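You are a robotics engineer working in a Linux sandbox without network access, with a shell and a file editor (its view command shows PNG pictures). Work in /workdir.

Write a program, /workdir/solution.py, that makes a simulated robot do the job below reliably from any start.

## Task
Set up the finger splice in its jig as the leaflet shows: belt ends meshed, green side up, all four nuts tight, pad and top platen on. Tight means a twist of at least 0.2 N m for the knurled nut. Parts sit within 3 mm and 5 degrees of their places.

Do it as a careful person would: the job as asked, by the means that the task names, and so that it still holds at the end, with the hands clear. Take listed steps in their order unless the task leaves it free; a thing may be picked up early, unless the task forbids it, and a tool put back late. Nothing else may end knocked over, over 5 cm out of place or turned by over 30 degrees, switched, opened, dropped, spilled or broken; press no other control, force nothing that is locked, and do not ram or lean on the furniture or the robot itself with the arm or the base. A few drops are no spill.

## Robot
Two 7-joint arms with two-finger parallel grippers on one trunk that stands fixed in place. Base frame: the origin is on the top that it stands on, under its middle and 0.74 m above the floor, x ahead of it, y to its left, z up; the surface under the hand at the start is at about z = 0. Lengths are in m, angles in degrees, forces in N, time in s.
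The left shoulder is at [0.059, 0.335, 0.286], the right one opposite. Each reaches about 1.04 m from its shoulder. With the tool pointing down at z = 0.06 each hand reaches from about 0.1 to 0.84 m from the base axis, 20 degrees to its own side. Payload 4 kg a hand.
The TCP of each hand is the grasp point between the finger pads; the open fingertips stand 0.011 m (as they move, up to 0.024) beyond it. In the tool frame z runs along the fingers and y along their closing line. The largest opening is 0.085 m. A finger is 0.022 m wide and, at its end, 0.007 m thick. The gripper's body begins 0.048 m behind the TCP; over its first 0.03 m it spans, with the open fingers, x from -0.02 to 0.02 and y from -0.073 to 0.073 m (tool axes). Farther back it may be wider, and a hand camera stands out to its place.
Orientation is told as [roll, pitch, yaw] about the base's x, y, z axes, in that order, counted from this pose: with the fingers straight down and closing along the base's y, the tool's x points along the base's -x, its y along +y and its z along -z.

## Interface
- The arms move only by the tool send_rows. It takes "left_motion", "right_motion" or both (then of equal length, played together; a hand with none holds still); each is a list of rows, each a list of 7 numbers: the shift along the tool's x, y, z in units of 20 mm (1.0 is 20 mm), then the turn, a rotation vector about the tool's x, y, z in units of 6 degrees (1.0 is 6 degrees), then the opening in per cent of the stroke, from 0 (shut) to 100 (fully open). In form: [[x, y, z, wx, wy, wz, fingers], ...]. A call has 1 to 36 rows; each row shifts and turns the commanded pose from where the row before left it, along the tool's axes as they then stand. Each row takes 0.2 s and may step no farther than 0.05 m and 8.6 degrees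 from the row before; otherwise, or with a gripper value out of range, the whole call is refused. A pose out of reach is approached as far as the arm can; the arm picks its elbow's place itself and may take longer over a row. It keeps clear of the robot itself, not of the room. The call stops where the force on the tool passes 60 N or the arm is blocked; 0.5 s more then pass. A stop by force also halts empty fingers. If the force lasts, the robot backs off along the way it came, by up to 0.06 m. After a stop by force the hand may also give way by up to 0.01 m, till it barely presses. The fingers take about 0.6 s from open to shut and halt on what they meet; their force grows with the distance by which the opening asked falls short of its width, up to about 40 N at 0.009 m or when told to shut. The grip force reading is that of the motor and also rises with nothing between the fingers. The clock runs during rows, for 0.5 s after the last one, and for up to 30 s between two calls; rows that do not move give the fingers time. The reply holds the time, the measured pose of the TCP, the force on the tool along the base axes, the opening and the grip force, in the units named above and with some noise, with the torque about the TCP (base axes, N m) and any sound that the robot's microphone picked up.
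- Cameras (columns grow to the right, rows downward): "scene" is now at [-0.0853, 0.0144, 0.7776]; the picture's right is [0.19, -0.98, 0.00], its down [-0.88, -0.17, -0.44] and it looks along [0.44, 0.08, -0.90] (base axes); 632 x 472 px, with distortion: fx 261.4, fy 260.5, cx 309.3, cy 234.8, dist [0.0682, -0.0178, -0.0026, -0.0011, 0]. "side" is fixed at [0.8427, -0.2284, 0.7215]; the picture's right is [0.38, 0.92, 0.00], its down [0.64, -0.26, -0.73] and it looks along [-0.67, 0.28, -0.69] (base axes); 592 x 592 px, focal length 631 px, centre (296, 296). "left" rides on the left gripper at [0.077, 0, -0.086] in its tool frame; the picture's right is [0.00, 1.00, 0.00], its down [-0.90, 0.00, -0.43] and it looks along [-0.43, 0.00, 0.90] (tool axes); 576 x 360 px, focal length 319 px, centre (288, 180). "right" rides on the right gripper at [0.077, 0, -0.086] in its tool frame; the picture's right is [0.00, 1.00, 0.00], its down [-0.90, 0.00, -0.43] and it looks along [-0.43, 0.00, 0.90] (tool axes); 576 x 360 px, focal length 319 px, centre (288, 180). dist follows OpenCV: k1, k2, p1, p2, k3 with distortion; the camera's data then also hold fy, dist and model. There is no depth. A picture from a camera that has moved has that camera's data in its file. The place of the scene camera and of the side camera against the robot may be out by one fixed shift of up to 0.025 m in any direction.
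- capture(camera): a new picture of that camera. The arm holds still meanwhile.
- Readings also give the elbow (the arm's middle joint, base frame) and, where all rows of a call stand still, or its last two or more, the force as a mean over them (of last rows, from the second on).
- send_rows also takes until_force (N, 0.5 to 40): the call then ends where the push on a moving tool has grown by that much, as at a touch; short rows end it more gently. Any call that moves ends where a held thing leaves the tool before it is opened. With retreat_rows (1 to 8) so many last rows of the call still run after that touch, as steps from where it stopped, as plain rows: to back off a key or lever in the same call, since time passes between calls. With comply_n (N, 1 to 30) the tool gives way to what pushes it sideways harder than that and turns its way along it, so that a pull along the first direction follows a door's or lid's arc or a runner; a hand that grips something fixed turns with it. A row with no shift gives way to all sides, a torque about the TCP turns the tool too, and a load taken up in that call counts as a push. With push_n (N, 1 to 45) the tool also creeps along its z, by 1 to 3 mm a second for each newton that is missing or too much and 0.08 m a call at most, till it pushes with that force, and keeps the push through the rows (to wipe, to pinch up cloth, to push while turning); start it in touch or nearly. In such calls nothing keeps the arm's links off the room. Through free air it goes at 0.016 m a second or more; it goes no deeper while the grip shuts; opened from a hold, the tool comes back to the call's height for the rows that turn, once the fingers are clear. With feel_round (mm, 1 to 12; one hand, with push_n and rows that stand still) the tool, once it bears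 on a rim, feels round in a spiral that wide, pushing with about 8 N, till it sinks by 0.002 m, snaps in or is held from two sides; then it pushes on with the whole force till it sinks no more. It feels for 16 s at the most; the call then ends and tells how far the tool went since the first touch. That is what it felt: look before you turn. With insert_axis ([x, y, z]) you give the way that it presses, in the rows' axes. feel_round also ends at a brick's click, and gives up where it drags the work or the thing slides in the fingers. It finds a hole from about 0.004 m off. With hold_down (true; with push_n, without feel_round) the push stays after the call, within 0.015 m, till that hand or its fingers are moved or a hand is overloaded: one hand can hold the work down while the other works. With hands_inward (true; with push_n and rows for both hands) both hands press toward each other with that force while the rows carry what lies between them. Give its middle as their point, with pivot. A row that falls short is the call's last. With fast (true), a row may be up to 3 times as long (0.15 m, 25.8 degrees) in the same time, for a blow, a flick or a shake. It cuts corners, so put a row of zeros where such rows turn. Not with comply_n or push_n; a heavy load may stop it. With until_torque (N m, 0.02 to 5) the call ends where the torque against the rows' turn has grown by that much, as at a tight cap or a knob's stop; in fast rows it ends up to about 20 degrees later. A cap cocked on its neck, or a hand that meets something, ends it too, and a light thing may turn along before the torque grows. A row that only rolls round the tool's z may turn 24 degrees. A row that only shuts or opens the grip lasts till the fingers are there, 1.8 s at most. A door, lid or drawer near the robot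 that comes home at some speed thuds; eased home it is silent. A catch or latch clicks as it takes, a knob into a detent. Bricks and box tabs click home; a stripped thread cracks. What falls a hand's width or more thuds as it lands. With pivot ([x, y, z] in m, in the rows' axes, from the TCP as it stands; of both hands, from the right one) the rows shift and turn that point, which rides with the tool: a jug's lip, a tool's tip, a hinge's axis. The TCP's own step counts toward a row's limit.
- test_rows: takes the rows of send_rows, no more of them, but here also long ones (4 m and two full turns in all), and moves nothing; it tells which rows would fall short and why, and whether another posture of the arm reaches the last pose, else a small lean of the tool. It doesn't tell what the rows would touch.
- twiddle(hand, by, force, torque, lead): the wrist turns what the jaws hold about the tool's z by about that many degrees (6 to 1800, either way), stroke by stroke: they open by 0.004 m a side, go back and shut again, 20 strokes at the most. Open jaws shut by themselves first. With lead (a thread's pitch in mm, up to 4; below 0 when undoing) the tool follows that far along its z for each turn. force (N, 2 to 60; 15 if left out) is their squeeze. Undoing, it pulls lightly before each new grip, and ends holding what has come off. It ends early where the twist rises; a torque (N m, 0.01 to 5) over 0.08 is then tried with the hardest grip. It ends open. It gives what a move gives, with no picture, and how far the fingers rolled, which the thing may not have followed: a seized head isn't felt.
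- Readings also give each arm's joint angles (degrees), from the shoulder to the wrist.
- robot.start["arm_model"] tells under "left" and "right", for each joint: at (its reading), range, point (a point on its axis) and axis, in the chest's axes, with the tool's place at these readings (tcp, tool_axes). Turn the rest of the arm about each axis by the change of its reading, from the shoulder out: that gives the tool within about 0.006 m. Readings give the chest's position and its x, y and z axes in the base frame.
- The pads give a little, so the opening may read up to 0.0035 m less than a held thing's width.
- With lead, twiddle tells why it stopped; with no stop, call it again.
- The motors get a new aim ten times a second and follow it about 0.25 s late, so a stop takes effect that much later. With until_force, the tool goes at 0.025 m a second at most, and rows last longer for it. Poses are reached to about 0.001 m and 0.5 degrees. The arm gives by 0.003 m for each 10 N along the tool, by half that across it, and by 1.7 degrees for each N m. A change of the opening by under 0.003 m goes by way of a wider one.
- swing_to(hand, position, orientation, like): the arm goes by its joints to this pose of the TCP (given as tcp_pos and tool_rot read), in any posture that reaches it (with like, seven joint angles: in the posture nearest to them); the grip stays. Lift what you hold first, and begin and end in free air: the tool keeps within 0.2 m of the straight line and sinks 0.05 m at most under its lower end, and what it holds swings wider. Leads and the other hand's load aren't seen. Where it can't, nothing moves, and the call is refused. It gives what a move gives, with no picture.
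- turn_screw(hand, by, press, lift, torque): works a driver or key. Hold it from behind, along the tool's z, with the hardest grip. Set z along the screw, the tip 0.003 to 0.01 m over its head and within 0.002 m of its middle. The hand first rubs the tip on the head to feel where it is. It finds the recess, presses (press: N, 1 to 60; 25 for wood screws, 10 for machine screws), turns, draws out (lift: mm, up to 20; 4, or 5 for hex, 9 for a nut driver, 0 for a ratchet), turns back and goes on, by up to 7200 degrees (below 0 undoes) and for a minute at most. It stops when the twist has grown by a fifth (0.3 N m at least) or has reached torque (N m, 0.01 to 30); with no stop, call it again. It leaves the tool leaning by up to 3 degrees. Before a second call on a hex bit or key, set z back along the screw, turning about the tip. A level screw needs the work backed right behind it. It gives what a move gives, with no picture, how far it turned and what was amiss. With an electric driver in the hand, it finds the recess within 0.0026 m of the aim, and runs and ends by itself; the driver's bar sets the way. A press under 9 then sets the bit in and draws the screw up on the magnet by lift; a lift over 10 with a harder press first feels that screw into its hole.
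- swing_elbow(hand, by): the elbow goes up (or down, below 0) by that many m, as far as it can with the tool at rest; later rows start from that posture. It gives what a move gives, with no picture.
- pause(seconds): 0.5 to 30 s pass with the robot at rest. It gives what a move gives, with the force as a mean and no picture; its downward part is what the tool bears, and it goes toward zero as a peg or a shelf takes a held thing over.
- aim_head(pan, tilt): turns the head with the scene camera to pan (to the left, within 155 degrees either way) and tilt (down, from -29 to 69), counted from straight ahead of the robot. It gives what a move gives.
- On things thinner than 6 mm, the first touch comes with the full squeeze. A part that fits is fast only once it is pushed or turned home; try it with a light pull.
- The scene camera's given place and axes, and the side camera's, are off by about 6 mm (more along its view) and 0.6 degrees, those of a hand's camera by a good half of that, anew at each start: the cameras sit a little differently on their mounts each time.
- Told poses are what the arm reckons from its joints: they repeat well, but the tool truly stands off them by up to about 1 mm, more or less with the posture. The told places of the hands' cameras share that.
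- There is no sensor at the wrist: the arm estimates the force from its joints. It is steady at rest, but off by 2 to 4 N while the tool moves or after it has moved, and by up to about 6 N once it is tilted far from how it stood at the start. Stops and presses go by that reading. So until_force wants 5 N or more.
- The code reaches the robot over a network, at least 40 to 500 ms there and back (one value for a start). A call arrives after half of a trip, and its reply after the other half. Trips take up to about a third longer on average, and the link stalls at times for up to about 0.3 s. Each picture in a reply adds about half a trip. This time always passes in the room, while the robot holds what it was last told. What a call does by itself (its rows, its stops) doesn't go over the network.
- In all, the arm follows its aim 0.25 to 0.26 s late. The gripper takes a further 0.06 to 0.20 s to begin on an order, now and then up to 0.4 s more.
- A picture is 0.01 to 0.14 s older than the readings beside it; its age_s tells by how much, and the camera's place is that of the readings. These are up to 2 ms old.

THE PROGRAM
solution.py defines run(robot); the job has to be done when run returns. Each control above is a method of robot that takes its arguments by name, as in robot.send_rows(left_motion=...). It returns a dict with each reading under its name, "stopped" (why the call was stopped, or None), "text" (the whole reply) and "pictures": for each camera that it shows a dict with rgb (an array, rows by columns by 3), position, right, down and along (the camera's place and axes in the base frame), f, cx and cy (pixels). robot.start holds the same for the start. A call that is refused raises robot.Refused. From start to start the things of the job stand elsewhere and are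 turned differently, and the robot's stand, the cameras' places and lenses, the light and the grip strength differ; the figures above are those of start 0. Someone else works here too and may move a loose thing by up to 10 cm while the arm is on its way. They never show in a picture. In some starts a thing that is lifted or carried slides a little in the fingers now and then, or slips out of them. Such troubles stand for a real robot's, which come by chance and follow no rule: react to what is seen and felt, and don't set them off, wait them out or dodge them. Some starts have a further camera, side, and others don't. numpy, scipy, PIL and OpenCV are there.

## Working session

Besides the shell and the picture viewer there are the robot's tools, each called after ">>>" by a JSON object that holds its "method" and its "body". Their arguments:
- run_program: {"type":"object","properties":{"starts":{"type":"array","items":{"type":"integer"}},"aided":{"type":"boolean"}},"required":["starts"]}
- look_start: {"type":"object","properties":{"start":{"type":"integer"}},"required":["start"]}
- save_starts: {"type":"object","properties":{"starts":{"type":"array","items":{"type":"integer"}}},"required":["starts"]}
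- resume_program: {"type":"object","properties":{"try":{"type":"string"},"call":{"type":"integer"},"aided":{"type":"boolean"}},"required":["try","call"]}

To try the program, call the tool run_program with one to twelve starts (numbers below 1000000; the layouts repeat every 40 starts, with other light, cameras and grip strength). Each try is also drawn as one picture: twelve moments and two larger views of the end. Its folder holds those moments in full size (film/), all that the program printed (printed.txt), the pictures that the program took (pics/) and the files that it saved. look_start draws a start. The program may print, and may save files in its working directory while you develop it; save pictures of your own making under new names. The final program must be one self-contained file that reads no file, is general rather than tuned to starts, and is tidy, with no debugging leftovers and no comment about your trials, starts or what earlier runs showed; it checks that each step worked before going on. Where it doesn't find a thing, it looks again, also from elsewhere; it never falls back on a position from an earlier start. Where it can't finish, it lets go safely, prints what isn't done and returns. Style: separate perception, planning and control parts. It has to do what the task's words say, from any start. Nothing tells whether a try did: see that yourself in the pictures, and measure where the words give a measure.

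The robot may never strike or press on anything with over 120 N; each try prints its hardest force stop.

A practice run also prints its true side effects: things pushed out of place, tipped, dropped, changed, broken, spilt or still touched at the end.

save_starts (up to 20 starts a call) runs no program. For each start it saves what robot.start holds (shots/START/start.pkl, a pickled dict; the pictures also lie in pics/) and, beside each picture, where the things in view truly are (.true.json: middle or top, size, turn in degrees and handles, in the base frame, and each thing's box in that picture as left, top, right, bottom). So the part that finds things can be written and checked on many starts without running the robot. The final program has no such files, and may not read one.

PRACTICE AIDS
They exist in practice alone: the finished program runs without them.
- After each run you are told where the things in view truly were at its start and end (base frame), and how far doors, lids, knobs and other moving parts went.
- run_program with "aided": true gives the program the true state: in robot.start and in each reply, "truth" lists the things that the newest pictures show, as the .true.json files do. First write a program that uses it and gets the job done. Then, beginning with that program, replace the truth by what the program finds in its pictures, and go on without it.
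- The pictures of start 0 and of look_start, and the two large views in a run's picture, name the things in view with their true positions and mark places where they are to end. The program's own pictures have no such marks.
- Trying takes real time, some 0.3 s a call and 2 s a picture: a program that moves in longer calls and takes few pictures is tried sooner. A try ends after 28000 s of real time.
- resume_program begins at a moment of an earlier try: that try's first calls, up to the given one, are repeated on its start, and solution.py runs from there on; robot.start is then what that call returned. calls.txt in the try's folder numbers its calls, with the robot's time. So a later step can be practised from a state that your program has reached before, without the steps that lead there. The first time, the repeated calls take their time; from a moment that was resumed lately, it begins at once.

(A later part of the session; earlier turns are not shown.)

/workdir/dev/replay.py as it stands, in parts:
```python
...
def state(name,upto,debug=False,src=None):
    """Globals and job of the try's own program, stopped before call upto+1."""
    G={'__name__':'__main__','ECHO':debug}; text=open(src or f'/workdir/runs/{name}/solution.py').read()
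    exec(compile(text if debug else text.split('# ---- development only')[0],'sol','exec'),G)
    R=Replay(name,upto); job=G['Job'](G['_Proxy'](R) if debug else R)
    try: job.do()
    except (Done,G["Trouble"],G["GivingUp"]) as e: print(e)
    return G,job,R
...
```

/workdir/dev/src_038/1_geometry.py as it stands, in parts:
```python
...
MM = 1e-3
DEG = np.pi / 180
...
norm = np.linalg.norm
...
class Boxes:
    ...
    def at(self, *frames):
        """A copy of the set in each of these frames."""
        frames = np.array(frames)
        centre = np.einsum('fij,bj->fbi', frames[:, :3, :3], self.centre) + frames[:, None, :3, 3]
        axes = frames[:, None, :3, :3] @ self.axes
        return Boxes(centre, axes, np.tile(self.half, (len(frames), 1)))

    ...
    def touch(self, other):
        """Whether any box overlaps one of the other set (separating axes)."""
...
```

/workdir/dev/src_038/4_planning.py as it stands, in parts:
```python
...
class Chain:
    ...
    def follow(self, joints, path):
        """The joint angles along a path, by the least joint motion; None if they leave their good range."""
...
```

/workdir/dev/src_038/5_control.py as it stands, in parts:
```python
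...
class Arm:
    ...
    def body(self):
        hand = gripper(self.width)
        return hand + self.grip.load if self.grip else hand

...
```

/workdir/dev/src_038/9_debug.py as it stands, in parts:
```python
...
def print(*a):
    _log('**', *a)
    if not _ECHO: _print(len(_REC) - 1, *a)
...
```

>>> {"method": "run_program", "body": {"starts": [26,29,32,34,15,43,45,47,48,49,52,53]}}

```text
start 26: the program ran to its end; ended at 1659 s after 776 calls; force stops 0; side effects: none; picture: runs/038_start26/film.png
truly, at the start (base frame, m): lower platen middle [0.192, -0.01, 0.005], turned 120.0 degrees; fingered belt end middle [0.268, 0.37, 0.017], turned -90.0 degrees; fingered belt end middle [0.342, 0.37, 0.017], turned -90.0 degrees; clamp bar middle [0.138, 0.126, 0.005], turned 44.0 degrees; clamp bar middle [0.43, -0.053, 0.005], turned -172.0 degrees; silicone pad middle [0.39, -0.23, 0.015], turned -90.0 degrees; top platen middle [0.296, -0.446, 0.019], turned 45.0 degrees; knurled nut middle [0.407, 0.498, 0.008], turned 48.0 degrees; knurled nut middle [0.318, 0.542, 0.008], turned 57.0 degrees; knurled nut middle [0.384, -0.146, 0.008], turned -162.0 degrees; knurled nut middle [0.267, -0.294, 0.008], turned -94.0 degrees; leaflet middle [0.642, 0.1, 0.133], turned -89.0 degrees
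truly, at the end (base frame, m): lower platen middle [0.32, 0.08, 0.015], turned -90.0 degrees; fingered belt end middle [0.32, 0.021, 0.022], turned 90.0 degrees; fingered belt end middle [0.32, 0.141, 0.022], turned -90.0 degrees; clamp bar middle [0.319, 0.158, 0.03], turned 90.0 degrees; clamp bar middle [0.32, 0.003, 0.03], turned 90.0 degrees; silicone pad middle [0.32, 0.08, 0.027], turned -90.0 degrees; top platen middle [0.32, 0.08, 0.049], turned 91.0 degrees; knurled nut middle [0.355, 0.002, 0.043], turned 79.0 degrees; knurled nut middle [0.355, 0.158, 0.043], turned 84.0 degrees; knurled nut middle [0.285, 0.158, 0.043], turned 3.0 degrees; knurled nut middle [0.285, 0.002, 0.043], turned 50.0 degrees
432 Trying again: the nut slipped out of the left hand.
456 Trying again: the nut slipped out of the left hand.
776 The splice is set up.

start 29: the program ran to its end; ended at 1119 s after 514 calls; force stops 0; side effects: none; picture: runs/038_start29/film.png
truly, at the start (base frame, m): lower platen middle [0.298, -0.448, 0.005], turned -72.0 degrees; fingered belt end middle [0.268, 0.32, 0.017], turned -90.0 degrees; fingered belt end middle [0.342, 0.32, 0.017], turned -90.0 degrees; clamp bar middle [0.473, 0.187, 0.005], turned -121.0 degrees; clamp bar middle [0.415, -0.392, 0.005], turned -177.0 degrees; silicone pad middle [0.39, -0.28, 0.015], turned -90.0 degrees; top platen middle [0.146, -0.229, 0.019], turned 57.0 degrees; knurled nut middle [0.437, 0.492, 0.008], turned 141.0 degrees; knurled nut middle [0.429, 0.09, 0.008], turned -6.0 degrees; knurled nut middle [0.418, 0.006, 0.008], turned -42.0 degrees; knurled nut middle [0.218, 0.045, 0.008], turned 106.0 degrees; leaflet middle [0.642, 0.035, 0.133], turned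 -89.0 degrees
truly, at the end (base frame, m): lower platen middle [0.32, 0.03, 0.015], turned -90.0 degrees; fingered belt end middle [0.32, 0.091, 0.022], turned -90.0 degrees; fingered belt end middle [0.32, -0.03, 0.022], turned 90.0 degrees; clamp bar middle [0.32, 0.107, 0.03], turned -90.0 degrees; clamp bar middle [0.321, -0.048, 0.03], turned -90.0 degrees; silicone pad middle [0.32, 0.03, 0.027], turned -90.0 degrees; top platen middle [0.321, 0.03, 0.049], turned 90.0 degrees; knurled nut middle [0.355, -0.048, 0.043], turned 155.0 degrees; knurled nut middle [0.285, 0.108, 0.043], turned 156.0 degrees; knurled nut middle [0.285, -0.048, 0.043], turned 55.0 degrees; knurled nut middle [0.355, 0.108, 0.043], turned -147.0 degrees
233 Trying again: the wrist has no room to turn the nut.
240 Trying again: the wrist has no room to turn the nut.
248 Trying again: the wrist has no room to turn the nut.
444 Trying again: the pad slipped out of the left hand.
462 Trying again: the pad slipped out of the left hand.
514 The splice is set up.

start 32: the program ran to its end; ended at 1724 s after 758 calls; force stops 0; side effects: none; picture: runs/038_start32/film.png
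truly, at the start (base frame, m): lower platen middle [0.2, -0.211, 0.005], turned -70.0 degrees; fingered belt end middle [0.268, 0.22, 0.017], turned -90.0 degrees; fingered belt end middle [0.342, 0.22, 0.017], turned -90.0 degrees; clamp bar middle [0.419, 0.134, 0.005], turned 138.0 degrees; clamp bar middle [0.211, -0.428, 0.005], turned 173.0 degrees; silicone pad middle [0.39, -0.38, 0.015], turned -90.0 degrees; top platen middle [0.322, -0.278, 0.019], turned 92.0 degrees; knurled nut middle [0.417, 0.03, 0.008], turned -80.0 degrees; knurled nut middle [0.206, 0.417, 0.008], turned 74.0 degrees; knurled nut middle [0.421, -0.301, 0.008], turned -86.0 degrees; knurled nut middle [0.421, -0.022, 0.008], turned 167.0 degrees; leaflet middle [0.604, 0.042, 0.133], turned -90.0 degrees
truly, at the end (base frame, m): lower platen middle [0.32, -0.07, 0.015], turned -90.0 degrees; fingered belt end middle [0.32, -0.129, 0.022], turned 90.0 degrees; fingered belt end middle [0.32, -0.009, 0.022], turned -90.0 degrees; clamp bar middle [0.321, -0.148, 0.03], turned 90.0 degrees; clamp bar middle [0.32, 0.008, 0.03], turned 89.0 degrees; silicone pad middle [0.32, -0.07, 0.027], turned -90.0 degrees; top platen middle [0.32, -0.07, 0.049], turned 89.0 degrees; knurled nut middle [0.355, 0.008, 0.043], turned 66.0 degrees; knurled nut middle [0.355, -0.148, 0.043], turned 122.0 degrees; knurled nut middle [0.285, -0.148, 0.043], turned 84.0 degrees; knurled nut middle [0.285, 0.008, 0.043], turned -39.0 degrees
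246 Trying again: the wrist has no room to turn the nut.
253 Trying again: the wrist has no room to turn the nut.
265 Trying again: the wrist has no room to turn the nut.
758 The splice is set up.

start 34: the program ran to its end; ended at 1357 s after 622 calls; force stops 0; side effects: none; picture: runs/038_start34/film.png
truly, at the start (base frame, m): lower platen middle [0.528, -0.542, 0.005], turned -169.0 degrees; fingered belt end middle [0.268, 0.17, 0.017], turned -90.0 degrees; fingered belt end middle [0.342, 0.17, 0.017], turned -90.0 degrees; clamp bar middle [0.311, 0.351, 0.005], turned -104.0 degrees; clamp bar middle [0.275, -0.36, 0.005], turned 99.0 degrees; silicone pad middle [0.39, -0.43, 0.015], turned -90.0 degrees; top platen middle [0.223, -0.465, 0.019], turned -70.0 degrees; knurled nut middle [0.444, -0.082, 0.008], turned 145.0 degrees; knurled nut middle [0.162, 0.156, 0.008], turned 85.0 degrees; knurled nut middle [0.351, -0.519, 0.008], turned 28.0 degrees; knurled nut middle [0.43, -0.221, 0.008], turned 132.0 degrees; leaflet middle [0.611, -0.214, 0.133], turned -90.0 degrees
truly, at the end (base frame, m): lower platen middle [0.32, -0.12, 0.015], turned -90.0 degrees; fingered belt end middle [0.32, -0.06, 0.022], turned -90.0 degrees; fingered belt end middle [0.32, -0.18, 0.022], turned 90.0 degrees; clamp bar middle [0.32, -0.042, 0.03], turned -89.0 degrees; clamp bar middle [0.319, -0.198, 0.03], turned 90.0 degrees; silicone pad middle [0.32, -0.12, 0.027], turned -90.0 degrees; top platen middle [0.32, -0.12, 0.049], turned 89.0 degrees; knurled nut middle [0.355, -0.042, 0.043], turned -80.0 degrees; knurled nut middle [0.355, -0.198, 0.043], turned 146.0 degrees; knurled nut middle [0.285, -0.198, 0.043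], turned -104.0 degrees; knurled nut middle [0.285, -0.042, 0.043], turned -123.0 degrees
380 Trying again: the nut slipped out of the right hand.
418 Trying again: the nut slipped out of the right hand.
435 Trying again: the wrist has no room to turn the nut.
567 Trying again: the top platen slipped out of the right hand.
589 Trying again: the top platen slipped out of the right hand.
622 The splice is set up.

start 15: the program ran to its end; ended at 1088 s after 453 calls; force stops 0; side effects: none; picture: runs/038_start15/film.png
truly, at the start (base frame, m): lower platen middle [0.149, -0.22, 0.005], turned 156.0 degrees; fingered belt end middle [0.268, 0.32, 0.017], turned -90.0 degrees; fingered belt end middle [0.342, 0.32, 0.017], turned -90.0 degrees; clamp bar middle [0.295, 0.217, 0.005], turned 76.0 degrees; clamp bar middle [0.257, -0.261, 0.005], turned -48.0 degrees; silicone pad middle [0.39, -0.28, 0.015], turned -90.0 degrees; top platen middle [0.4, -0.404, 0.019], turned -33.0 degrees; knurled nut middle [0.448, 0.536, 0.008], turned -62.0 degrees; knurled nut middle [0.454, 0.438, 0.008], turned 88.0 degrees; knurled nut middle [0.478, -0.256, 0.008], turned 54.0 degrees; knurled nut middle [0.289, -0.163, 0.008], turned 5.0 degrees; leaflet middle [0.548, 0.016, 0.133], turned -105.0 degrees
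truly, at the end (base frame, m): lower platen middle [0.32, 0.03, 0.015], turned 90.0 degrees; fingered belt end middle [0.32, -0.03, 0.022], turned 90.0 degrees; fingered belt end middle [0.32, 0.09, 0.022], turned -90.0 degrees; clamp bar middle [0.321, 0.108, 0.03], turned 90.0 degrees; clamp bar middle [0.32, -0.048, 0.03], turned 89.0 degrees; silicone pad middle [0.32, 0.03, 0.027], turned -90.0 degrees; top platen middle [0.321, 0.03, 0.049], turned -90.0 degrees; knurled nut middle [0.285, -0.048, 0.043], turned -133.0 degrees; knurled nut middle [0.355, 0.108, 0.043], turned 116.0 degrees; knurled nut middle [0.355, -0.048, 0.043], turned -161.0 degrees; knurled nut middle [0.285, 0.108, 0.043], turned 144.0 degrees
77 Trying again: the belt end slipped out of the left hand.
453 The splice is set up.

start 43: the program ran to its end; ended at 1341 s after 542 calls; force stops 0; side effects: none; picture: runs/038_start43/film.png
truly, at the start (base frame, m): lower platen middle [0.047, 0.111, 0.005], turned 47.0 degrees; fingered belt end middle [0.168, 0.37, 0.017], turned -90.0 degrees; fingered belt end middle [0.242, 0.37, 0.017], turned -90.0 degrees; clamp bar middle [0.38, 0.241, 0.005], turned -38.0 degrees; clamp bar middle [0.337, -0.033, 0.005], turned -19.0 degrees; silicone pad middle [0.29, -0.23, 0.015], turned -90.0 degrees; top platen middle [0.085, -0.09, 0.019], turned 2.0 degrees; knurled nut middle [0.358, 0.408, 0.008], turned 126.0 degrees; knurled nut middle [0.297, 0.471, 0.008], turned -143.0 degrees; knurled nut middle [0.2, -0.15, 0.008], turned 26.0 degrees; knurled nut middle [0.253, -0.308, 0.008], turned -90.0 degrees; leaflet middle [0.522, -0.042, 0.133], turned -84.0 degrees; green belting coil middle [0.535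, 0.6, 0.02], turned -60.0 degrees
truly, at the end (base frame, m): lower platen middle [0.22, 0.08, 0.015], turned 90.0 degrees; fingered belt end middle [0.22, 0.019, 0.022], turned 90.0 degrees; fingered belt end middle [0.22, 0.141, 0.022], turned -90.0 degrees; clamp bar middle [0.22, 0.158, 0.03], turned -90.0 degrees; clamp bar middle [0.22, 0.002, 0.03], turned 90.0 degrees; silicone pad middle [0.22, 0.08, 0.027], turned -90.0 degrees; top platen middle [0.22, 0.08, 0.049], turned 90.0 degrees; knurled nut middle [0.185, 0.158, 0.043], turned -76.0 degrees; knurled nut middle [0.255, 0.158, 0.043], turned -109.0 degrees; knurled nut middle [0.185, 0.002, 0.043], turned 131.0 degrees; knurled nut middle [0.255, 0.002, 0.043], turned 59.0 degrees; green belting coil middle [0.535, 0.6, 0.02], turned -60.0 degrees
542 The splice is set up.

start 45: the program ran to its end; ended at 1248 s after 492 calls; force stops 0; side effects: none; picture: runs/038_start45/film.png
truly, at the start (base frame, m): lower platen middle [0.533, -0.278, 0.005], turned -164.0 degrees; fingered belt end middle [0.218, 0.27, 0.017], turned -90.0 degrees; fingered belt end middle [0.292, 0.27, 0.017], turned -90.0 degrees; clamp bar middle [0.396, 0.368, 0.005], turned -48.0 degrees; clamp bar middle [0.405, -0.07, 0.005], turned -57.0 degrees; silicone pad middle [0.34, -0.33, 0.015], turned -90.0 degrees; top platen middle [0.206, -0.443, 0.019], turned 112.0 degrees; knurled nut middle [0.023, 0.15, 0.008], turned -7.0 degrees; knurled nut middle [0.218, 0.418, 0.008], turned 31.0 degrees; knurled nut middle [0.24, -0.362, 0.008], turned -113.0 degrees; knurled nut middle [0.221, -0.272, 0.008], turned -40.0 degrees; leaflet middle [0.577, 0.033, 0.133], turned -87.0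 degrees
truly, at the end (base frame, m): lower platen middle [0.27, -0.02, 0.015], turned -90.0 degrees; fingered belt end middle [0.27, 0.041, 0.022], turned -90.0 degrees; fingered belt end middle [0.27, -0.08, 0.022], turned 90.0 degrees; clamp bar middle [0.271, -0.097, 0.03], turned -90.0 degrees; clamp bar middle [0.27, 0.059, 0.03], turned -90.0 degrees; silicone pad middle [0.27, -0.02, 0.027], turned -90.0 degrees; top platen middle [0.27, -0.02, 0.049], turned 90.0 degrees; knurled nut middle [0.235, -0.098, 0.043], turned 98.0 degrees; knurled nut middle [0.305, -0.098, 0.043], turned 108.0 degrees; knurled nut middle [0.305, 0.058, 0.043], turned -92.0 degrees; knurled nut middle [0.235, 0.058, 0.043], turned -9.0 degrees
382 Trying again: the wrist has no room to turn the nut.
389 Trying again: the wrist has no room to turn the nut.
492 The splice is set up.

start 47: the program ran to its end; ended at 1247 s after 484 calls; force stops 0; side effects: none; picture: runs/038_start47/film.png
truly, at the start (base frame, m): lower platen middle [0.237, -0.339, 0.005], turned 52.0 degrees; fingered belt end middle [0.268, 0.32, 0.017], turned -90.0 degrees; fingered belt end middle [0.342, 0.32, 0.017], turned -90.0 degrees; clamp bar middle [0.453, 0.21, 0.005], turned 80.0 degrees; clamp bar middle [0.376, -0.367, 0.005], turned 53.0 degrees; silicone pad middle [0.39, -0.283, 0.015], turned -90.0 degrees; top platen middle [0.28, -0.17, 0.019], turned -88.0 degrees; knurled nut middle [0.338, 0.447, 0.008], turned -153.0 degrees; knurled nut middle [0.455, 0.07, 0.008], turned 83.0 degrees; knurled nut middle [0.423, 0.02, 0.008], turned -154.0 degrees; knurled nut middle [0.208, 0.03, 0.008], turned -128.0 degrees; leaflet middle [0.606, -0.046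, 0.133], turned -92.0 degrees
truly, at the end (base frame, m): lower platen middle [0.32, 0.03, 0.015], turned 90.0 degrees; fingered belt end middle [0.32, -0.03, 0.022], turned 90.0 degrees; fingered belt end middle [0.32, 0.091, 0.022], turned -90.0 degrees; clamp bar middle [0.321, 0.108, 0.03], turned 89.0 degrees; clamp bar middle [0.321, -0.048, 0.03], turned 89.0 degrees; silicone pad middle [0.32, 0.03, 0.027], turned -90.0 degrees; top platen middle [0.32, 0.03, 0.049], turned -90.0 degrees; knurled nut middle [0.355, -0.048, 0.043], turned -70.0 degrees; knurled nut middle [0.285, 0.108, 0.043], turned -155.0 degrees; knurled nut middle [0.355, 0.108, 0.043], turned -13.0 degrees; knurled nut middle [0.285, -0.048, 0.043], turned -27.0 degrees
43 Trying again: the lower platen is not between the fingers.
247 Trying again: the wrist has no room to turn the nut.
255 Trying again: the wrist has no room to turn the nut.
263 Trying again: the wrist has no room to turn the nut.
484 The splice is set up.

start 48: the program ran to its end; ended at 1291 s after 532 calls; force stops 0; side effects: none; picture: runs/038_start48/film.png
truly, at the start (base frame, m): lower platen middle [0.36, -0.339, 0.005], turned 25.0 degrees; fingered belt end middle [0.268, 0.42, 0.017], turned -90.0 degrees; fingered belt end middle [0.342, 0.42, 0.017], turned -90.0 degrees; clamp bar middle [0.162, 0.567, 0.005], turned 35.0 degrees; clamp bar middle [0.221, -0.139, 0.005], turned 124.0 degrees; silicone pad middle [0.389, -0.181, 0.015], turned -86.0 degrees; top platen middle [0.425, 0.006, 0.019], turned 37.0 degrees; knurled nut middle [0.443, 0.495, 0.008], turned -107.0 degrees; knurled nut middle [0.457, 0.227, 0.008], turned -146.0 degrees; knurled nut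 middle [0.405, -0.112, 0.008], turned 175.0 degrees; knurled nut middle [0.112, -0.215, 0.008], turned 36.0 degrees; leaflet middle [0.591, 0.007, 0.133], turned -90.0 degrees
truly, at the end (base frame, m): lower platen middle [0.32, 0.13, 0.015], turned 90.0 degrees; fingered belt end middle [0.32, 0.07, 0.022], turned 90.0 degrees; fingered belt end middle [0.32, 0.191, 0.022], turned -90.0 degrees; clamp bar middle [0.319, 0.052, 0.03], turned -90.0 degrees; clamp bar middle [0.321, 0.208, 0.03], turned -90.0 degrees; silicone pad middle [0.32, 0.13, 0.027], turned -90.0 degrees; top platen middle [0.32, 0.13, 0.049], turned 91.0 degrees; knurled nut middle [0.355, 0.208, 0.043], turned -32.0 degrees; knurled nut middle [0.285, 0.052, 0.043], turned 78.0 degrees; knurled nut middle [0.285, 0.208, 0.043], turned -38.0 degrees; knurled nut middle [0.355, 0.052, 0.043], turned 106.0 degrees
454 Trying again: the pad slipped out of the left hand.
475 Trying again: the pad slipped out of the left hand.
532 The splice is set up.

start 49: the program ran to its end; ended at 3501 s after 1538 calls; force stops 0; side effects: none; picture: runs/038_start49/film.png
truly, at the start (base frame, m): lower platen middle [0.115, -0.668, 0.005], turned 10.0 degrees; fingered belt end middle [0.268, 0.02, 0.017], turned -90.0 degrees; fingered belt end middle [0.342, 0.02, 0.017], turned -90.0 degrees; clamp bar middle [0.356, 0.22, 0.005], turned -162.0 degrees; clamp bar middle [0.433, -0.348, 0.005], turned 34.0 degrees; silicone pad middle [0.39, -0.58, 0.015], turned -90.0 degrees; top platen middle [0.412, -0.47, 0.019], turned -98.0 degrees; knurled nut middle [0.436, 0.038, 0.008], turned -83.0 degrees; knurled nut middle [0.121, -0.057, 0.008], turned 123.0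 degrees; knurled nut middle [0.368, -0.687, 0.008], turned 3.0 degrees; knurled nut middle [0.169, -0.382, 0.008], turned -62.0 degrees; green belting coil middle [0.635, 0.25, 0.02], turned -60.0 degrees; leaflet middle [0.605, -0.37, 0.133], turned -89.0 degrees
truly, at the end (base frame, m): lower platen middle [0.32, -0.27, 0.015], turned 90.0 degrees; fingered belt end middle [0.32, -0.209, 0.022], turned -90.0 degrees; fingered belt end middle [0.32, -0.329, 0.023], turned 90.0 degrees; clamp bar middle [0.321, -0.348, 0.03], turned 91.0 degrees; clamp bar middle [0.32, -0.192, 0.03], turned 89.0 degrees; silicone pad middle [0.39, -0.58, 0.015], turned -90.0 degrees; top platen middle [0.412, -0.47, 0.019], turned -98.0 degrees; knurled nut middle [0.285, -0.192, 0.043], turned 65.0 degrees; knurled nut middle [0.355, -0.192, 0.043], turned -85.0 degrees; knurled nut middle [0.285, -0.348, 0.044], turned 3.0 degrees; knurled nut middle [0.355, -0.348, 0.043], turned -25.0 degrees; leaflet middle [0.605, -0.37, 0.133], turned -89.0 degrees
241 Trying again: the wrist has no room to turn the nut.
248 Trying again: the wrist has no room to turn the nut.
256 Trying again: the wrist has no room to turn the nut.
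480 Trying again: the wrist has no room to turn the nut.
488 Trying again: the wrist has no room to turn the nut.
553 Trying again: the wrist has no room to turn the nut.
622 Trying again: the wrist has no room to turn the nut.
693 Trying again: the wrist has no room to turn the nut.
778 Trying again: the wrist has no room to turn the nut.
879 Trying again: the wrist has no room to turn the nut.
1024 Trying again: the wrist has no room to turn the nut.
1162 Trying again: the wrist has no room to turn the nut.
1293 Trying again: the wrist has no room to turn the nut.
1437 Trying again: the wrist has no room to turn the nut.
1538 Traceback (most recent call last):
  File "solution.py", line 2346, in run
    try: _run(_Proxy(robot))
         ~~~~^^^^^^^^^^^^^^^
  File "solution.py", line 2262, in run
    job.do()
    ~~~~~~^^
  File "solution.py", line 1757, in do
    self.work_on(seat)
    ~~~~~~~~~~~~^^^^^^
  File "solution.py", line 2310, in g
    try: r = f(*a, **k)
             ~^^^^^^^^^
  File "solution.py", line 1768, in work_on
    self.run_down(seat)
    ~~~~~~~~~~~~~^^^^^^
  File "solution.py", line 2207, in run_down
    arm = self.tighten(nut)
  File "solution.py", line 2310, in g
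    try: r = f(*a, **k)
             ~^^^^^^^^^
  File "solution.py", line 2234, in tighten
    arm, nut, space_below, knurl = self.straddle(seat)
                                   ~~~~~~~~~~~~~^^^^^^
  File "solution.py", line 2189, in straddle
    arm.settle(target, 1.3)
    ~~~~~~~~~~^^^^^^^^^^^^^
  File "solution.py", line 1662, in settle
    self.go(line(self.tool, target, 20 * MM))
    ~~~~~~~^^^^^^^^^^^^^^^^^^^^^^^^^^^^^^^^^^
  File "solution.py", line 1647, in go
    stopped = self.send(leg + leg[-1:])
  File "solution.py", line 1637, in send
    stopped = self.read(self.robot.send_rows(**motion, **options))['stopped']
                        ~~~~~~~~~~~~~~~~~~~~^^^^^^^^^^^^^^^^^^^^^
  File "solution.py", line 2294, in call
    if _NOW[0] > _LIMIT: raise SystemError('DEV time limit')
                         ^^^^^^^^^^^^^^^^^^^^^^^^^^^^^^^^^^^
SystemError: DEV time limit

start 52: the program ran to its end; ended at 1291 s after 597 calls; force stops 0; side effects: none; picture: runs/038_start52/film.png
truly, at the start (base frame, m): lower platen middle [0.428, -0.181, 0.005], turned -168.0 degrees; fingered belt end middle [0.268, 0.32, 0.017], turned -90.0 degrees; fingered belt end middle [0.342, 0.32, 0.017], turned -90.0 degrees; clamp bar middle [0.229, 0.429, 0.005], turned 88.0 degrees; clamp bar middle [0.354, -0.402, 0.005], turned -71.0 degrees; silicone pad middle [0.39, -0.28, 0.015], turned -90.0 degrees; top platen middle [0.442, -0.003, 0.019], turned 125.0 degrees; knurled nut middle [0.46, 0.281, 0.008], turned -83.0 degrees; knurled nut middle [0.399, 0.444, 0.008], turned -158.0 degrees; knurled nut middle [0.381, -0.462, 0.008], turned -53.0 degrees; knurled nut middle [0.288, -0.246, 0.008], turned 80.0 degrees; leaflet middle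 [0.639, 0.059, 0.133], turned -89.0 degrees
truly, at the end (base frame, m): lower platen middle [0.321, 0.03, 0.015], turned -90.0 degrees; fingered belt end middle [0.32, -0.03, 0.022], turned 90.0 degrees; fingered belt end middle [0.32, 0.091, 0.022], turned -90.0 degrees; clamp bar middle [0.321, -0.048, 0.03], turned 90.0 degrees; clamp bar middle [0.32, 0.108, 0.03], turned -90.0 degrees; silicone pad middle [0.32, 0.03, 0.027], turned -90.0 degrees; top platen middle [0.32, 0.03, 0.049], turned 89.0 degrees; knurled nut middle [0.355, 0.108, 0.043], turned -4.0 degrees; knurled nut middle [0.285, -0.048, 0.043], turned -118.0 degrees; knurled nut middle [0.355, -0.048, 0.043], turned 152.0 degrees; knurled nut middle [0.285, 0.108, 0.043], turned -129.0 degrees
72 Trying again: the belt end slipped out of the left hand.
165 Trying again: the clamp bar is not between the fingers.
423 Trying again: the wrist has no room to turn the nut.
430 Trying again: the wrist has no room to turn the nut.
437 Trying again: the wrist has no room to turn the nut.
597 The splice is set up.

start 53: the program ran to its end; ended at 1086 s after 489 calls; force stops 0; side effects: none; picture: runs/038_start53/film.png
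truly, at the start (base frame, m): lower platen middle [0.197, 0.029, 0.005], turned 2.0 degrees; fingered belt end middle [0.268, 0.27, 0.017], turned -90.0 degrees; fingered belt end middle [0.342, 0.27, 0.017], turned -90.0 degrees; clamp bar middle [0.432, 0.012, 0.005], turned -70.0 degrees; clamp bar middle [0.53, -0.361, 0.005], turned -66.0 degrees; silicone pad middle [0.39, -0.33, 0.015], turned -90.0 degrees; top platen middle [0.143, -0.231, 0.019], turned -11.0 degrees; knurled nut middle [0.501, 0.295, 0.008], turned -38.0 degrees; knurled nut middle [0.23, 0.12, 0.008], turned -34.0 degrees; knurled nut middle [0.157, -0.048, 0.008], turned 1.0 degrees; knurled nut middle [0.385, -0.226, 0.008], turned 133.0 degrees; leaflet middle [0.613, 0.024, 0.133], turned -93.0 degrees
truly, at the end (base frame, m): lower platen middle [0.32, -0.02, 0.015], turned -90.0 degrees; fingered belt end middle [0.32, 0.041, 0.022], turned -90.0 degrees; fingered belt end middle [0.32, -0.08, 0.022], turned 90.0 degrees; clamp bar middle [0.32, 0.057, 0.03], turned -90.0 degrees; clamp bar middle [0.321, -0.098, 0.03], turned -90.0 degrees; silicone pad middle [0.32, -0.02, 0.027], turned -90.0 degrees; top platen middle [0.32, -0.02, 0.049], turned -90.0 degrees; knurled nut middle [0.285, -0.098, 0.043], turned 11.0 degrees; knurled nut middle [0.355, 0.058, 0.043], turned 81.0 degrees; knurled nut middle [0.285, 0.058, 0.043], turned 144.0 degrees; knurled nut middle [0.355, -0.098, 0.043], turned -93.0 degrees
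230 Trying again: the wrist has no room to turn the nut.
238 Trying again: the wrist has no room to turn the nut.
245 Trying again: the wrist has no room to turn the nut.
489 The splice is set up.
```

```bash
cd /workdir/dev; cat > t_room.py <<'E'
import replay,numpy as np,sys
np.set_printoptions(precision=1,suppress=True,linewidth=200)
for a in sys.argv[1:]:
    run,n=a.split(':'); n=int(n)
    G,job,R=replay.state(run,n)
    arm=[a for a in job.arms if not a.parked][0]; w=job.world; DEG=G['DEG']; MM=G['MM']
    seat=min(w.seats[5:9],key=lambda s:np.linalg.norm((w.jig@s.pose-arm.tool)[:2,3])); stud=w.jig@seat.pose
    space=job.planner.space(arm); S=G['STROKE']
    print(run,n,arm.side,'twist',round(arm.twist/DEG),'width',arm.width,'joints',arm.joints/DEG,'tool in jig',(G['inverse'](w.jig)@arm.tool)[:3,3]/MM,[c[0] for c in R.rec[n-4:n+1]])
    for bias in(8,28,-22,-52):
        angle=S/2+bias*DEG-arm.twist; back=G['orbit'](arm.tool,stud,angle); path=back+G['orbit'](back[-1],stud,-S)
        B=arm.body.at(*path)
        k=next((k for k in range(1,len(path)+1) if arm.chain.follow(arm.joints,path[:k]) is None),None)
        print('  ',bias,round(angle/DEG),'touch',B.touch(space.solid),'built',B.touch(w.built),'leaflet',B.touch(w.leaflet_solid),'follow fails at',k,len(back),len(path),None if not k or k<2 else arm.chain.follow(arm.joints,path[:k-1])[-1]/DEG)
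    for c in R.rec[n-4:n+1]:
        if c[0]=='test_rows': print('     ',(c[2] if isinstance(c[2],str) else c[2]['text'])[:300])
print(arm.chain.limits/DEG)
E
(python3 - 038_start53:230 038_start53:245 038_start29:233 038_start47:247 < t_room.py > /tmp/s1.txt & python3 - 038_start49:241 038_start49:480 038_start49:553 < t_room.py > /tmp/s2.txt; wait); cat /tmp/s1.txt /tmp/s2.txt | grep -v "Trying\|replay ends"
```

```text
038_start53 230 right twist 191 width 0.0384 joints [  63.9   41.    17.5   97.8  -16.4   43.4 -154.5] tool in jig [ 77.9 -35.1  64.7] ['send_rows', 'send_rows', 'capture', 'send_rows', 'swing_elbow']
   8 -119 touch False built False leaflet False follow fails at 3 15 31 [  66.7   41.5   21.9   97.8  -20.3   44.2 -167.1]
   28 -99 touch False built False leaflet False follow fails at 3 13 29 [  66.6   41.5   21.7   97.8  -20.2   44.2 -166.6]
   -22 -149 touch False built False leaflet False follow fails at 3 19 35 [  66.7   41.5   21.9   97.8  -20.3   44.2 -167. ]
   -52 -179 touch False built False leaflet False follow fails at 3 22 38 [  66.8   41.5   22.    97.8  -20.4   44.2 -167.4]
038_start53 245 right twist 191 width 0.0384 joints [  63.3   41.3   16.8   96.9  -15.6   44.4 -155.2] tool in jig [ 78.3 -35.   64.7] ['capture', 'send_rows', 'send_rows', 'capture', 'capture']
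   8 -119 touch False built False leaflet False follow fails at 3 15 31 [  65.9   41.8   21.    97.   -19.7   45.3 -167.6]
   28 -99 touch False built False leaflet False follow fails at 3 13 29 [  65.8   41.7   20.8   97.   -19.5   45.2 -167.1]
   -22 -149 touch False built False leaflet False follow fails at 3 19 35 [  65.9   41.8   21.    97.   -19.6   45.2 -167.5]
   -52 -179 touch False built False leaflet False follow fails at 3 22 38 [  66.    41.8   21.1   97.   -19.8   45.3 -167.9]
038_start29 233 right twist 219 width 0.038 joints [  68.    45.3   20.5   88.5  -19.4   49.4 -125.4] tool in jig [ 78.1 -34.5  65.4] ['send_rows', 'twiddle', 'capture', 'capture', 'swing_elbow']
   8 -147 touch False built False leaflet False follow fails at 7 18 34 [  75.4   47.6   33.4   88.8  -30.6   52.6 -165.7]
   28 -127 touch False built False leaflet False follow fails at 7 16 32 [  75.2   47.5   33.    88.8  -30.3   52.5 -164.5]
   -22 -177 touch False built False leaflet False follow fails at 7 22 38 [  75.3   47.5   33.2   88.8  -30.4   52.5 -165.1]
   -52 -207 touch False built False leaflet False follow fails at 7 26 42 [  75.2   47.5   33.1   88.8  -30.3   52.5 -164.7]
038_start47 247 right twist 169 width 0.0381 joints [  71.4   46.4   26.3   88.6  -24.3   50.7 -172. ] tool in jig [ 77.3 -35.1  63.7] ['send_rows', 'twiddle', 'capture', 'capture', 'swing_elbow']
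   8 -96 touch False built False leaflet False follow fails at 1 12 28 None
   28 -76 touch False built False leaflet False follow fails at 1 10 26 None
   -22 -126 touch False built False leaflet False follow fails at 1 16 32 None
   -52 -156 touch False built False leaflet False follow fails at 1 20 36 None
[[-175.  175.]
 [-126.  126.]
 [-175.  175.]
 [   2.  145.]
 [-175.  175.]
 [-117.  117.]
 [-175.  175.]]
038_start49 241 right twist 247 width 0.0384 joints [ 40.3  27.8  20.  128.4 -20.5  26.7 -91.3] tool in jig [ 77.8 -35.5  65.7] ['twiddle', 'capture', 'send_rows', 'capture', 'swing_elbow']
   8 -175 touch False built False leaflet False follow fails at 14 22 38 [  60.5   34.2   49.2  129.   -45.7   36.4 -167.8]
   28 -155 touch False built False leaflet False follow fails at 13 19 35 [  59.6   33.6   47.7  129.   -44.6   35.6 -163.5]
   -22 -205 touch False built False leaflet False follow fails at 13 25 41 [  59.7   33.7   47.9  129.   -44.7   35.7 -163.9]
   -52 -235 touch False built False leaflet False follow fails at 13 29 45 [  59.5   33.6   47.6  129.   -44.5   35.5 -163. ]
038_start49 480 right twist 152 width 0.0384 joints [  24.5   28.7   37.8  133.9  -38.4   28.7 -166.9] tool in jig [-77.9 -34.4  64.6] ['send_rows', 'twiddle', 'capture', 'capture', 'swing_elbow']
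   8 -80 touch False built False leaflet False follow fails at 1 10 26 None
   28 -60 touch False built False leaflet False follow fails at 1 8 24 None
   -22 -110 touch False built False leaflet False follow fails at 1 14 30 None
   -52 -140 touch False built False leaflet False follow fails at 1 18 34 None
038_start49 553 right twist 57 width 0.0384 joints [-15.6  21.5 -13.6 144.9  19.   15.   37.4] tool in jig [-77.5  35.5  65.4] ['send_rows', 'capture', 'send_rows', 'capture', 'send_rows']
   8 15 touch False built False leaflet False follow fails at 8 2 18 [-10.6  20.9  -7.3 145.    9.9  14.3  21.8]
   28 35 touch False built False leaflet False follow fails at 14 5 21 [ -9.8  20.9  -6.2 145.1   8.5  14.3  19.2]
   -22 -15 touch False built False leaflet False follow fails at 5 2 18 [ -9.4  20.8  -5.8 145.1   7.8  14.2  18.3]
   -52 -45 touch False built False leaflet False follow fails at 5 6 22 [ -9.7  20.9  -6.  145.1   8.2  14.3  19. ]
[[-175.  175.]
 [-126.  126.]
 [-175.  175.]
 [   2.  145.]
 [-175.  175.]
 [-117.  117.]
 [-175.  175.]]
```

```bash
cd /workdir/dev; sed -n 314,448p src/4_planning.py; grep -n "work_on\|tighten\|\*\*\|take =\|put_in" /workdir/runs/038_start49/log.txt | cut -c1-150 | sed -n 12,60p
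```

```text
                yield legs, reached

    def route(self, end):
        """Legs that take the arm, with what it holds, to a tool pose; None if there are none."""
        return next(self.routes(self.arm.joints, self.arm.tool, end, self.arm.body), (None,))[0]

    def dip_cost(self, hand, tool, hover):
        """What it costs to lower the hand from hover to tool; infinite if it does not fit there."""
        cost = self.chain.strain(tool, hover)
        if np.isinf(cost):
            return cost
        hand = hand.at(tool, hover)
        if hand.touch(self.wide):
            cost += np.inf if hand.touch(self.solid) else 0.7
        return cost + 0.05 * self.chain.twist(tool) ** 2

    def grasp(self, part, grip):
        """The cost of taking a part with a grip, and the grip, narrower where that is needed."""
        tool, hover = part.pose @ grip.hold, above(part.pose) @ grip.hold
        cost = self.dip_cost(grip.hand, tool, hover)
        if np.isinf(cost):
            return cost, grip
        distance, angle = gap(self.arm.tool, hover)
        cost += distance + 0.03 * angle + 0.3 * (part.blur > 0) + 0.3 * self.arm.parked
        if part.blur:
            return cost + grip.cost, grip
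        others = self.world.loose_solid(but=part, exact=True).grown(1 * MM)
        options = [(np.inf if option.hand.at(tool).touch(others) else
                    option.cost + 4 * self.world.clutter(part, tool, option.opening), option)
                   for option in (grip, replace(grip, play=2.5 * MM, cost=grip.cost + 0.5))]
        extra, grip = min(options, key=lambda option: option[0])
        return cost + extra, grip

    def placing_cost(self, grip, goal):
        return self.dip_cost(replace(grip, play=RELEASE_PLAY).hand, goal @ grip.hold, above(goal) @ grip.hold)

    def carry(self, joints, start, grip, goals):
        """Goal, legs and way down for a part held at the tool pose start; None if there is no way."""
        body = gripper(grip.width) + grip.load
        costs = [self.placing_cost(grip, goal) + np.dot(gap(start, goal @ grip.hold), (1, 0.1)) for goal in goals]
        for goal in [goals[k] for k in np.argsort(costs)[:3] if np.isfinite(costs[k])]:
            hover = above(goal) @ grip.hold
            down = line(hover, goal @ grip.hold)
            for legs, reached in itertools.islice(self.routes(joints, start, hover, body), 2):
                if self.chain.follow(reached, down + line(down[-1], hover)):
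                    return goal, legs, down
        return None


class Planner:
    """Chooses arm, grip and route."""

    def __init__(self, world, arms):
        self.world, self.arms = world, arms
        self.failures = []          # tool poses at which a grasp went wrong

    def space(self, arm, slack=0.0):
        """The arm's room. What was planned with none has some slack left when it comes to be done."""
        return Space(self.world, arm, next(other for other in self.arms if other is not arm), slack)

    def choices(self, arms, parts, grips, goals):
        """The cheapest ways to take one of the parts, as (space, part, grip)."""
        choices = []
        for space, part in itertools.product(map(self.space, arms), parts):
            for grip in grips(part):
                cost, grip = space.grasp(part, grip)
                if np.isfinite(cost):
                    cost += min(space.placing_cost(grip.placing, goal) for goal in goals[::1 + len(goals) // 12])
                    cost += 2 * sum(max(np.divide(gap(part.pose @ grip.hold, failure), (6 * MM, 20 * DEG))) < 1
                                    for failure in self.failures)
                    choices.append((cost, space, part, grip))
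        choices.sort(key=lambda choice: choice[0])
        return [choice[1:] for choice in choices[:30] if np.isfinite(choice[0])]

    def plans(self, arms, parts, grips, goals, seated):
        """Yields plans that take one of the parts to one of the goals, the best first."""
        for space, part, grip in self.choices(arms, parts, grips, goals) if goals else ():
            arm, hover = space.arm, above(part.pose) @ grip.hold
            dip = line(hover, part.pose @ grip.hold) + line(part.pose @ grip.hold, hover)
            body = gripper(max(grip.opening, arm.width))
            for legs, joints in itertools.islice(space.routes(arm.joints, arm.tool, hover, body), 2):
                lifted = arm.chain.follow(joints, dip)
                carry = lifted and space.carry(lifted[-1], hover, grip.placing, goals)
                if carry:
                    goal, onward, down = carry
                    yield Plan(arm, part, grip, goal, seated, legs, sum(legs + [dip] + onward + [down], []))
                    break

    def seat_poses(self, seat):
        return like_poses(seat.kind, self.world.jig @ seat.pose)

    def direct_plans(self, arms, parts, seat):
        """Plans that take a part straight to its seat."""
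        return self.plans(arms, parts, seating_grips, self.seat_poses(seat), True)

    def fetch_plans(self, arms, parts, seat, view):
        """Plans that move a part to a stop on the bench, from where it can be taken to its seat."""
        return self.plans(arms, parts, fetching_grips, self.free_stops(seat, view), False)

    def drag_plans(self, arms, parts):
        """Plans that drag a part out of a corner in which there is no room for the fingers."""
        for part in filter(dragging_grips, parts):
            others = self.world.fixtures + self.world.loose_solid(but=part)
            solid = part.kind.solid
            goals = [shifted(part.pose, (x, y, 0)) for x, y in circle(35 * MM, 16)]
            goals = [goal for goal in goals
                     if not solid.grown(-2 * MM).at(*line(part.pose, goal, 8 * MM)).touch(others)]
            for room in (22 * MM, 12 * MM):
                roomy = [goal for goal in goals if not solid.grown(room).at(goal).touch(others)]
                yield from self.plans(arms, [part], dragging_grips, roomy, False)

    def free_stops(self, seat, view):
        """Poses on bare bench, near the jig, from which an upright hand takes a part to this seat with ease."""
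        kind, world = seat.kind, self.world
        taken = world.fixtures + world.loose_solid()
        reach = abs(kind.outline).max(0) + (15 * MM, 27 * MM)
        room = Boxes((0, 0, 0.02), np.eye(3), (*reach, 0.02))
        floor = np.array([(x, y, 0) for x in np.linspace(-1, 1, 15) * reach[0]
                          for y in np.linspace(-1, 1, 7) * reach[1]])
        upright = grips_of(kind, 0, kind.grip_places)[:2]
        served = [(space, grip) for space in map(self.space, self.arms) for grip in upright
                  if any(np.isfinite(space.placing_cost(grip, goal)) for goal in self.seat_poses(seat))]
        places = apply(world.jig, [(x, y, 0) for x, y in itertools.product(np.arange(-.45, .46, .03), repeat=2)])
        stops, used = [], []
        for place in sorted(places[places[:, 0] > 0.12], key=lambda place: norm(place - world.jig[:3, 3])):
            if len(used) < 6 and all(norm(place - other) > 0.1 for other in used):
                frames = like_poses(kind, level_pose(*place, yaw_of(world.jig)))
                if kind.symmetry:
                    frames = [frames[0] @ level_pose(0, 0, 0, yaw * DEG) for yaw in range(0, 360, 30)]
                frames = [frame for frame in frames if not room.at(frame).touch(taken)
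                          and bare_bench(view, apply(frame, floor), taken).all()]
                if any(space.placing_cost(grip, frame) < 0.5 for space, grip in served for frame in frames):
                    used.append(place)
                    stops += frames
        return stops
191:248   599  ** Trying again: the wrist has no room to turn the nut.
194:250   604  work_on ===== nut real 664
202:255   611   tighten [ 78. -35.]
206:256   611  ** Trying again: the wrist has no room to turn the nut.
209:260   621  work_on ===== nut real 680
217:267   635   tighten [ 78. -35.]
254:314   749   tighten [78. 35.]
287:362   848  work_on ===== nut real 959
299:387   894  work_on ===== nut real 1006
325:418  1023  work_on ===== nut real 1157
337:442  1063  work_on ===== nut real 1207
368:478  1218   tighten [-78. -35.]
372:480  1222  ** Trying again: the wrist has no room to turn the nut.
375:482  1226  work_on ===== nut real 1401
383:486  1231   tighten [-78. -35.]
387:488  1234  ** Trying again: the wrist has no room to turn the nut.
390:493  1245  work_on ===== nut real 1419
398:499  1254   tighten [-78. -35.]
431:546  1360   tighten [-78.  35.]
439:553  1369  ** Trying again: the wrist has no room to turn the nut.
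442:555  1373  work_on ===== nut real 1578
450:561  1379   tighten [-78. -35.]
487:613  1496   tighten [-78.  35.]
495:622  1508  ** Trying again: the wrist has no room to turn the nut.
498:624  1512  work_on ===== nut real 1727
506:631  1520   tighten [-78. -35.]
547:687  1648   tighten [-78.  35.]
555:693  1655  ** Trying again: the wrist has no room to turn the nut.
558:695  1660  work_on ===== nut real 1920
566:702  1668   tighten [-78. -35.]
615:772  1827   tighten [-78.  35.]
623:778  1834  ** Trying again: the wrist has no room to turn the nut.
626:782  1844  work_on ===== nut real 2149
634:789  1855   tighten [-78. -35.]
687:872  2038   tighten [-78.  35.]
695:879  2048  ** Trying again: the wrist has no room to turn the nut.
698:881  2052  work_on ===== nut real 2412
706:890  2063   tighten [-78. -35.]
791:1018  2354   tighten [-78.  35.]
799:1024  2361  ** Trying again: the wrist has no room to turn the nut.
802:1026  2366  work_on ===== nut real 2807
810:1032  2372   tighten [-78. -35.]
895:1156  2659   tighten [-78.  35.]
903:1162  2666  ** Trying again: the wrist has no room to turn the nut.
906:1164  2671  work_on ===== nut real 3188
914:1171  2679   tighten [-78. -35.]
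999:1287  2954   tighten [-78.  35.]
1007:1293  2962  ** Trying again: the wrist has no room to turn the nut.
1010:1297  2971  work_on ===== nut real 3656
```

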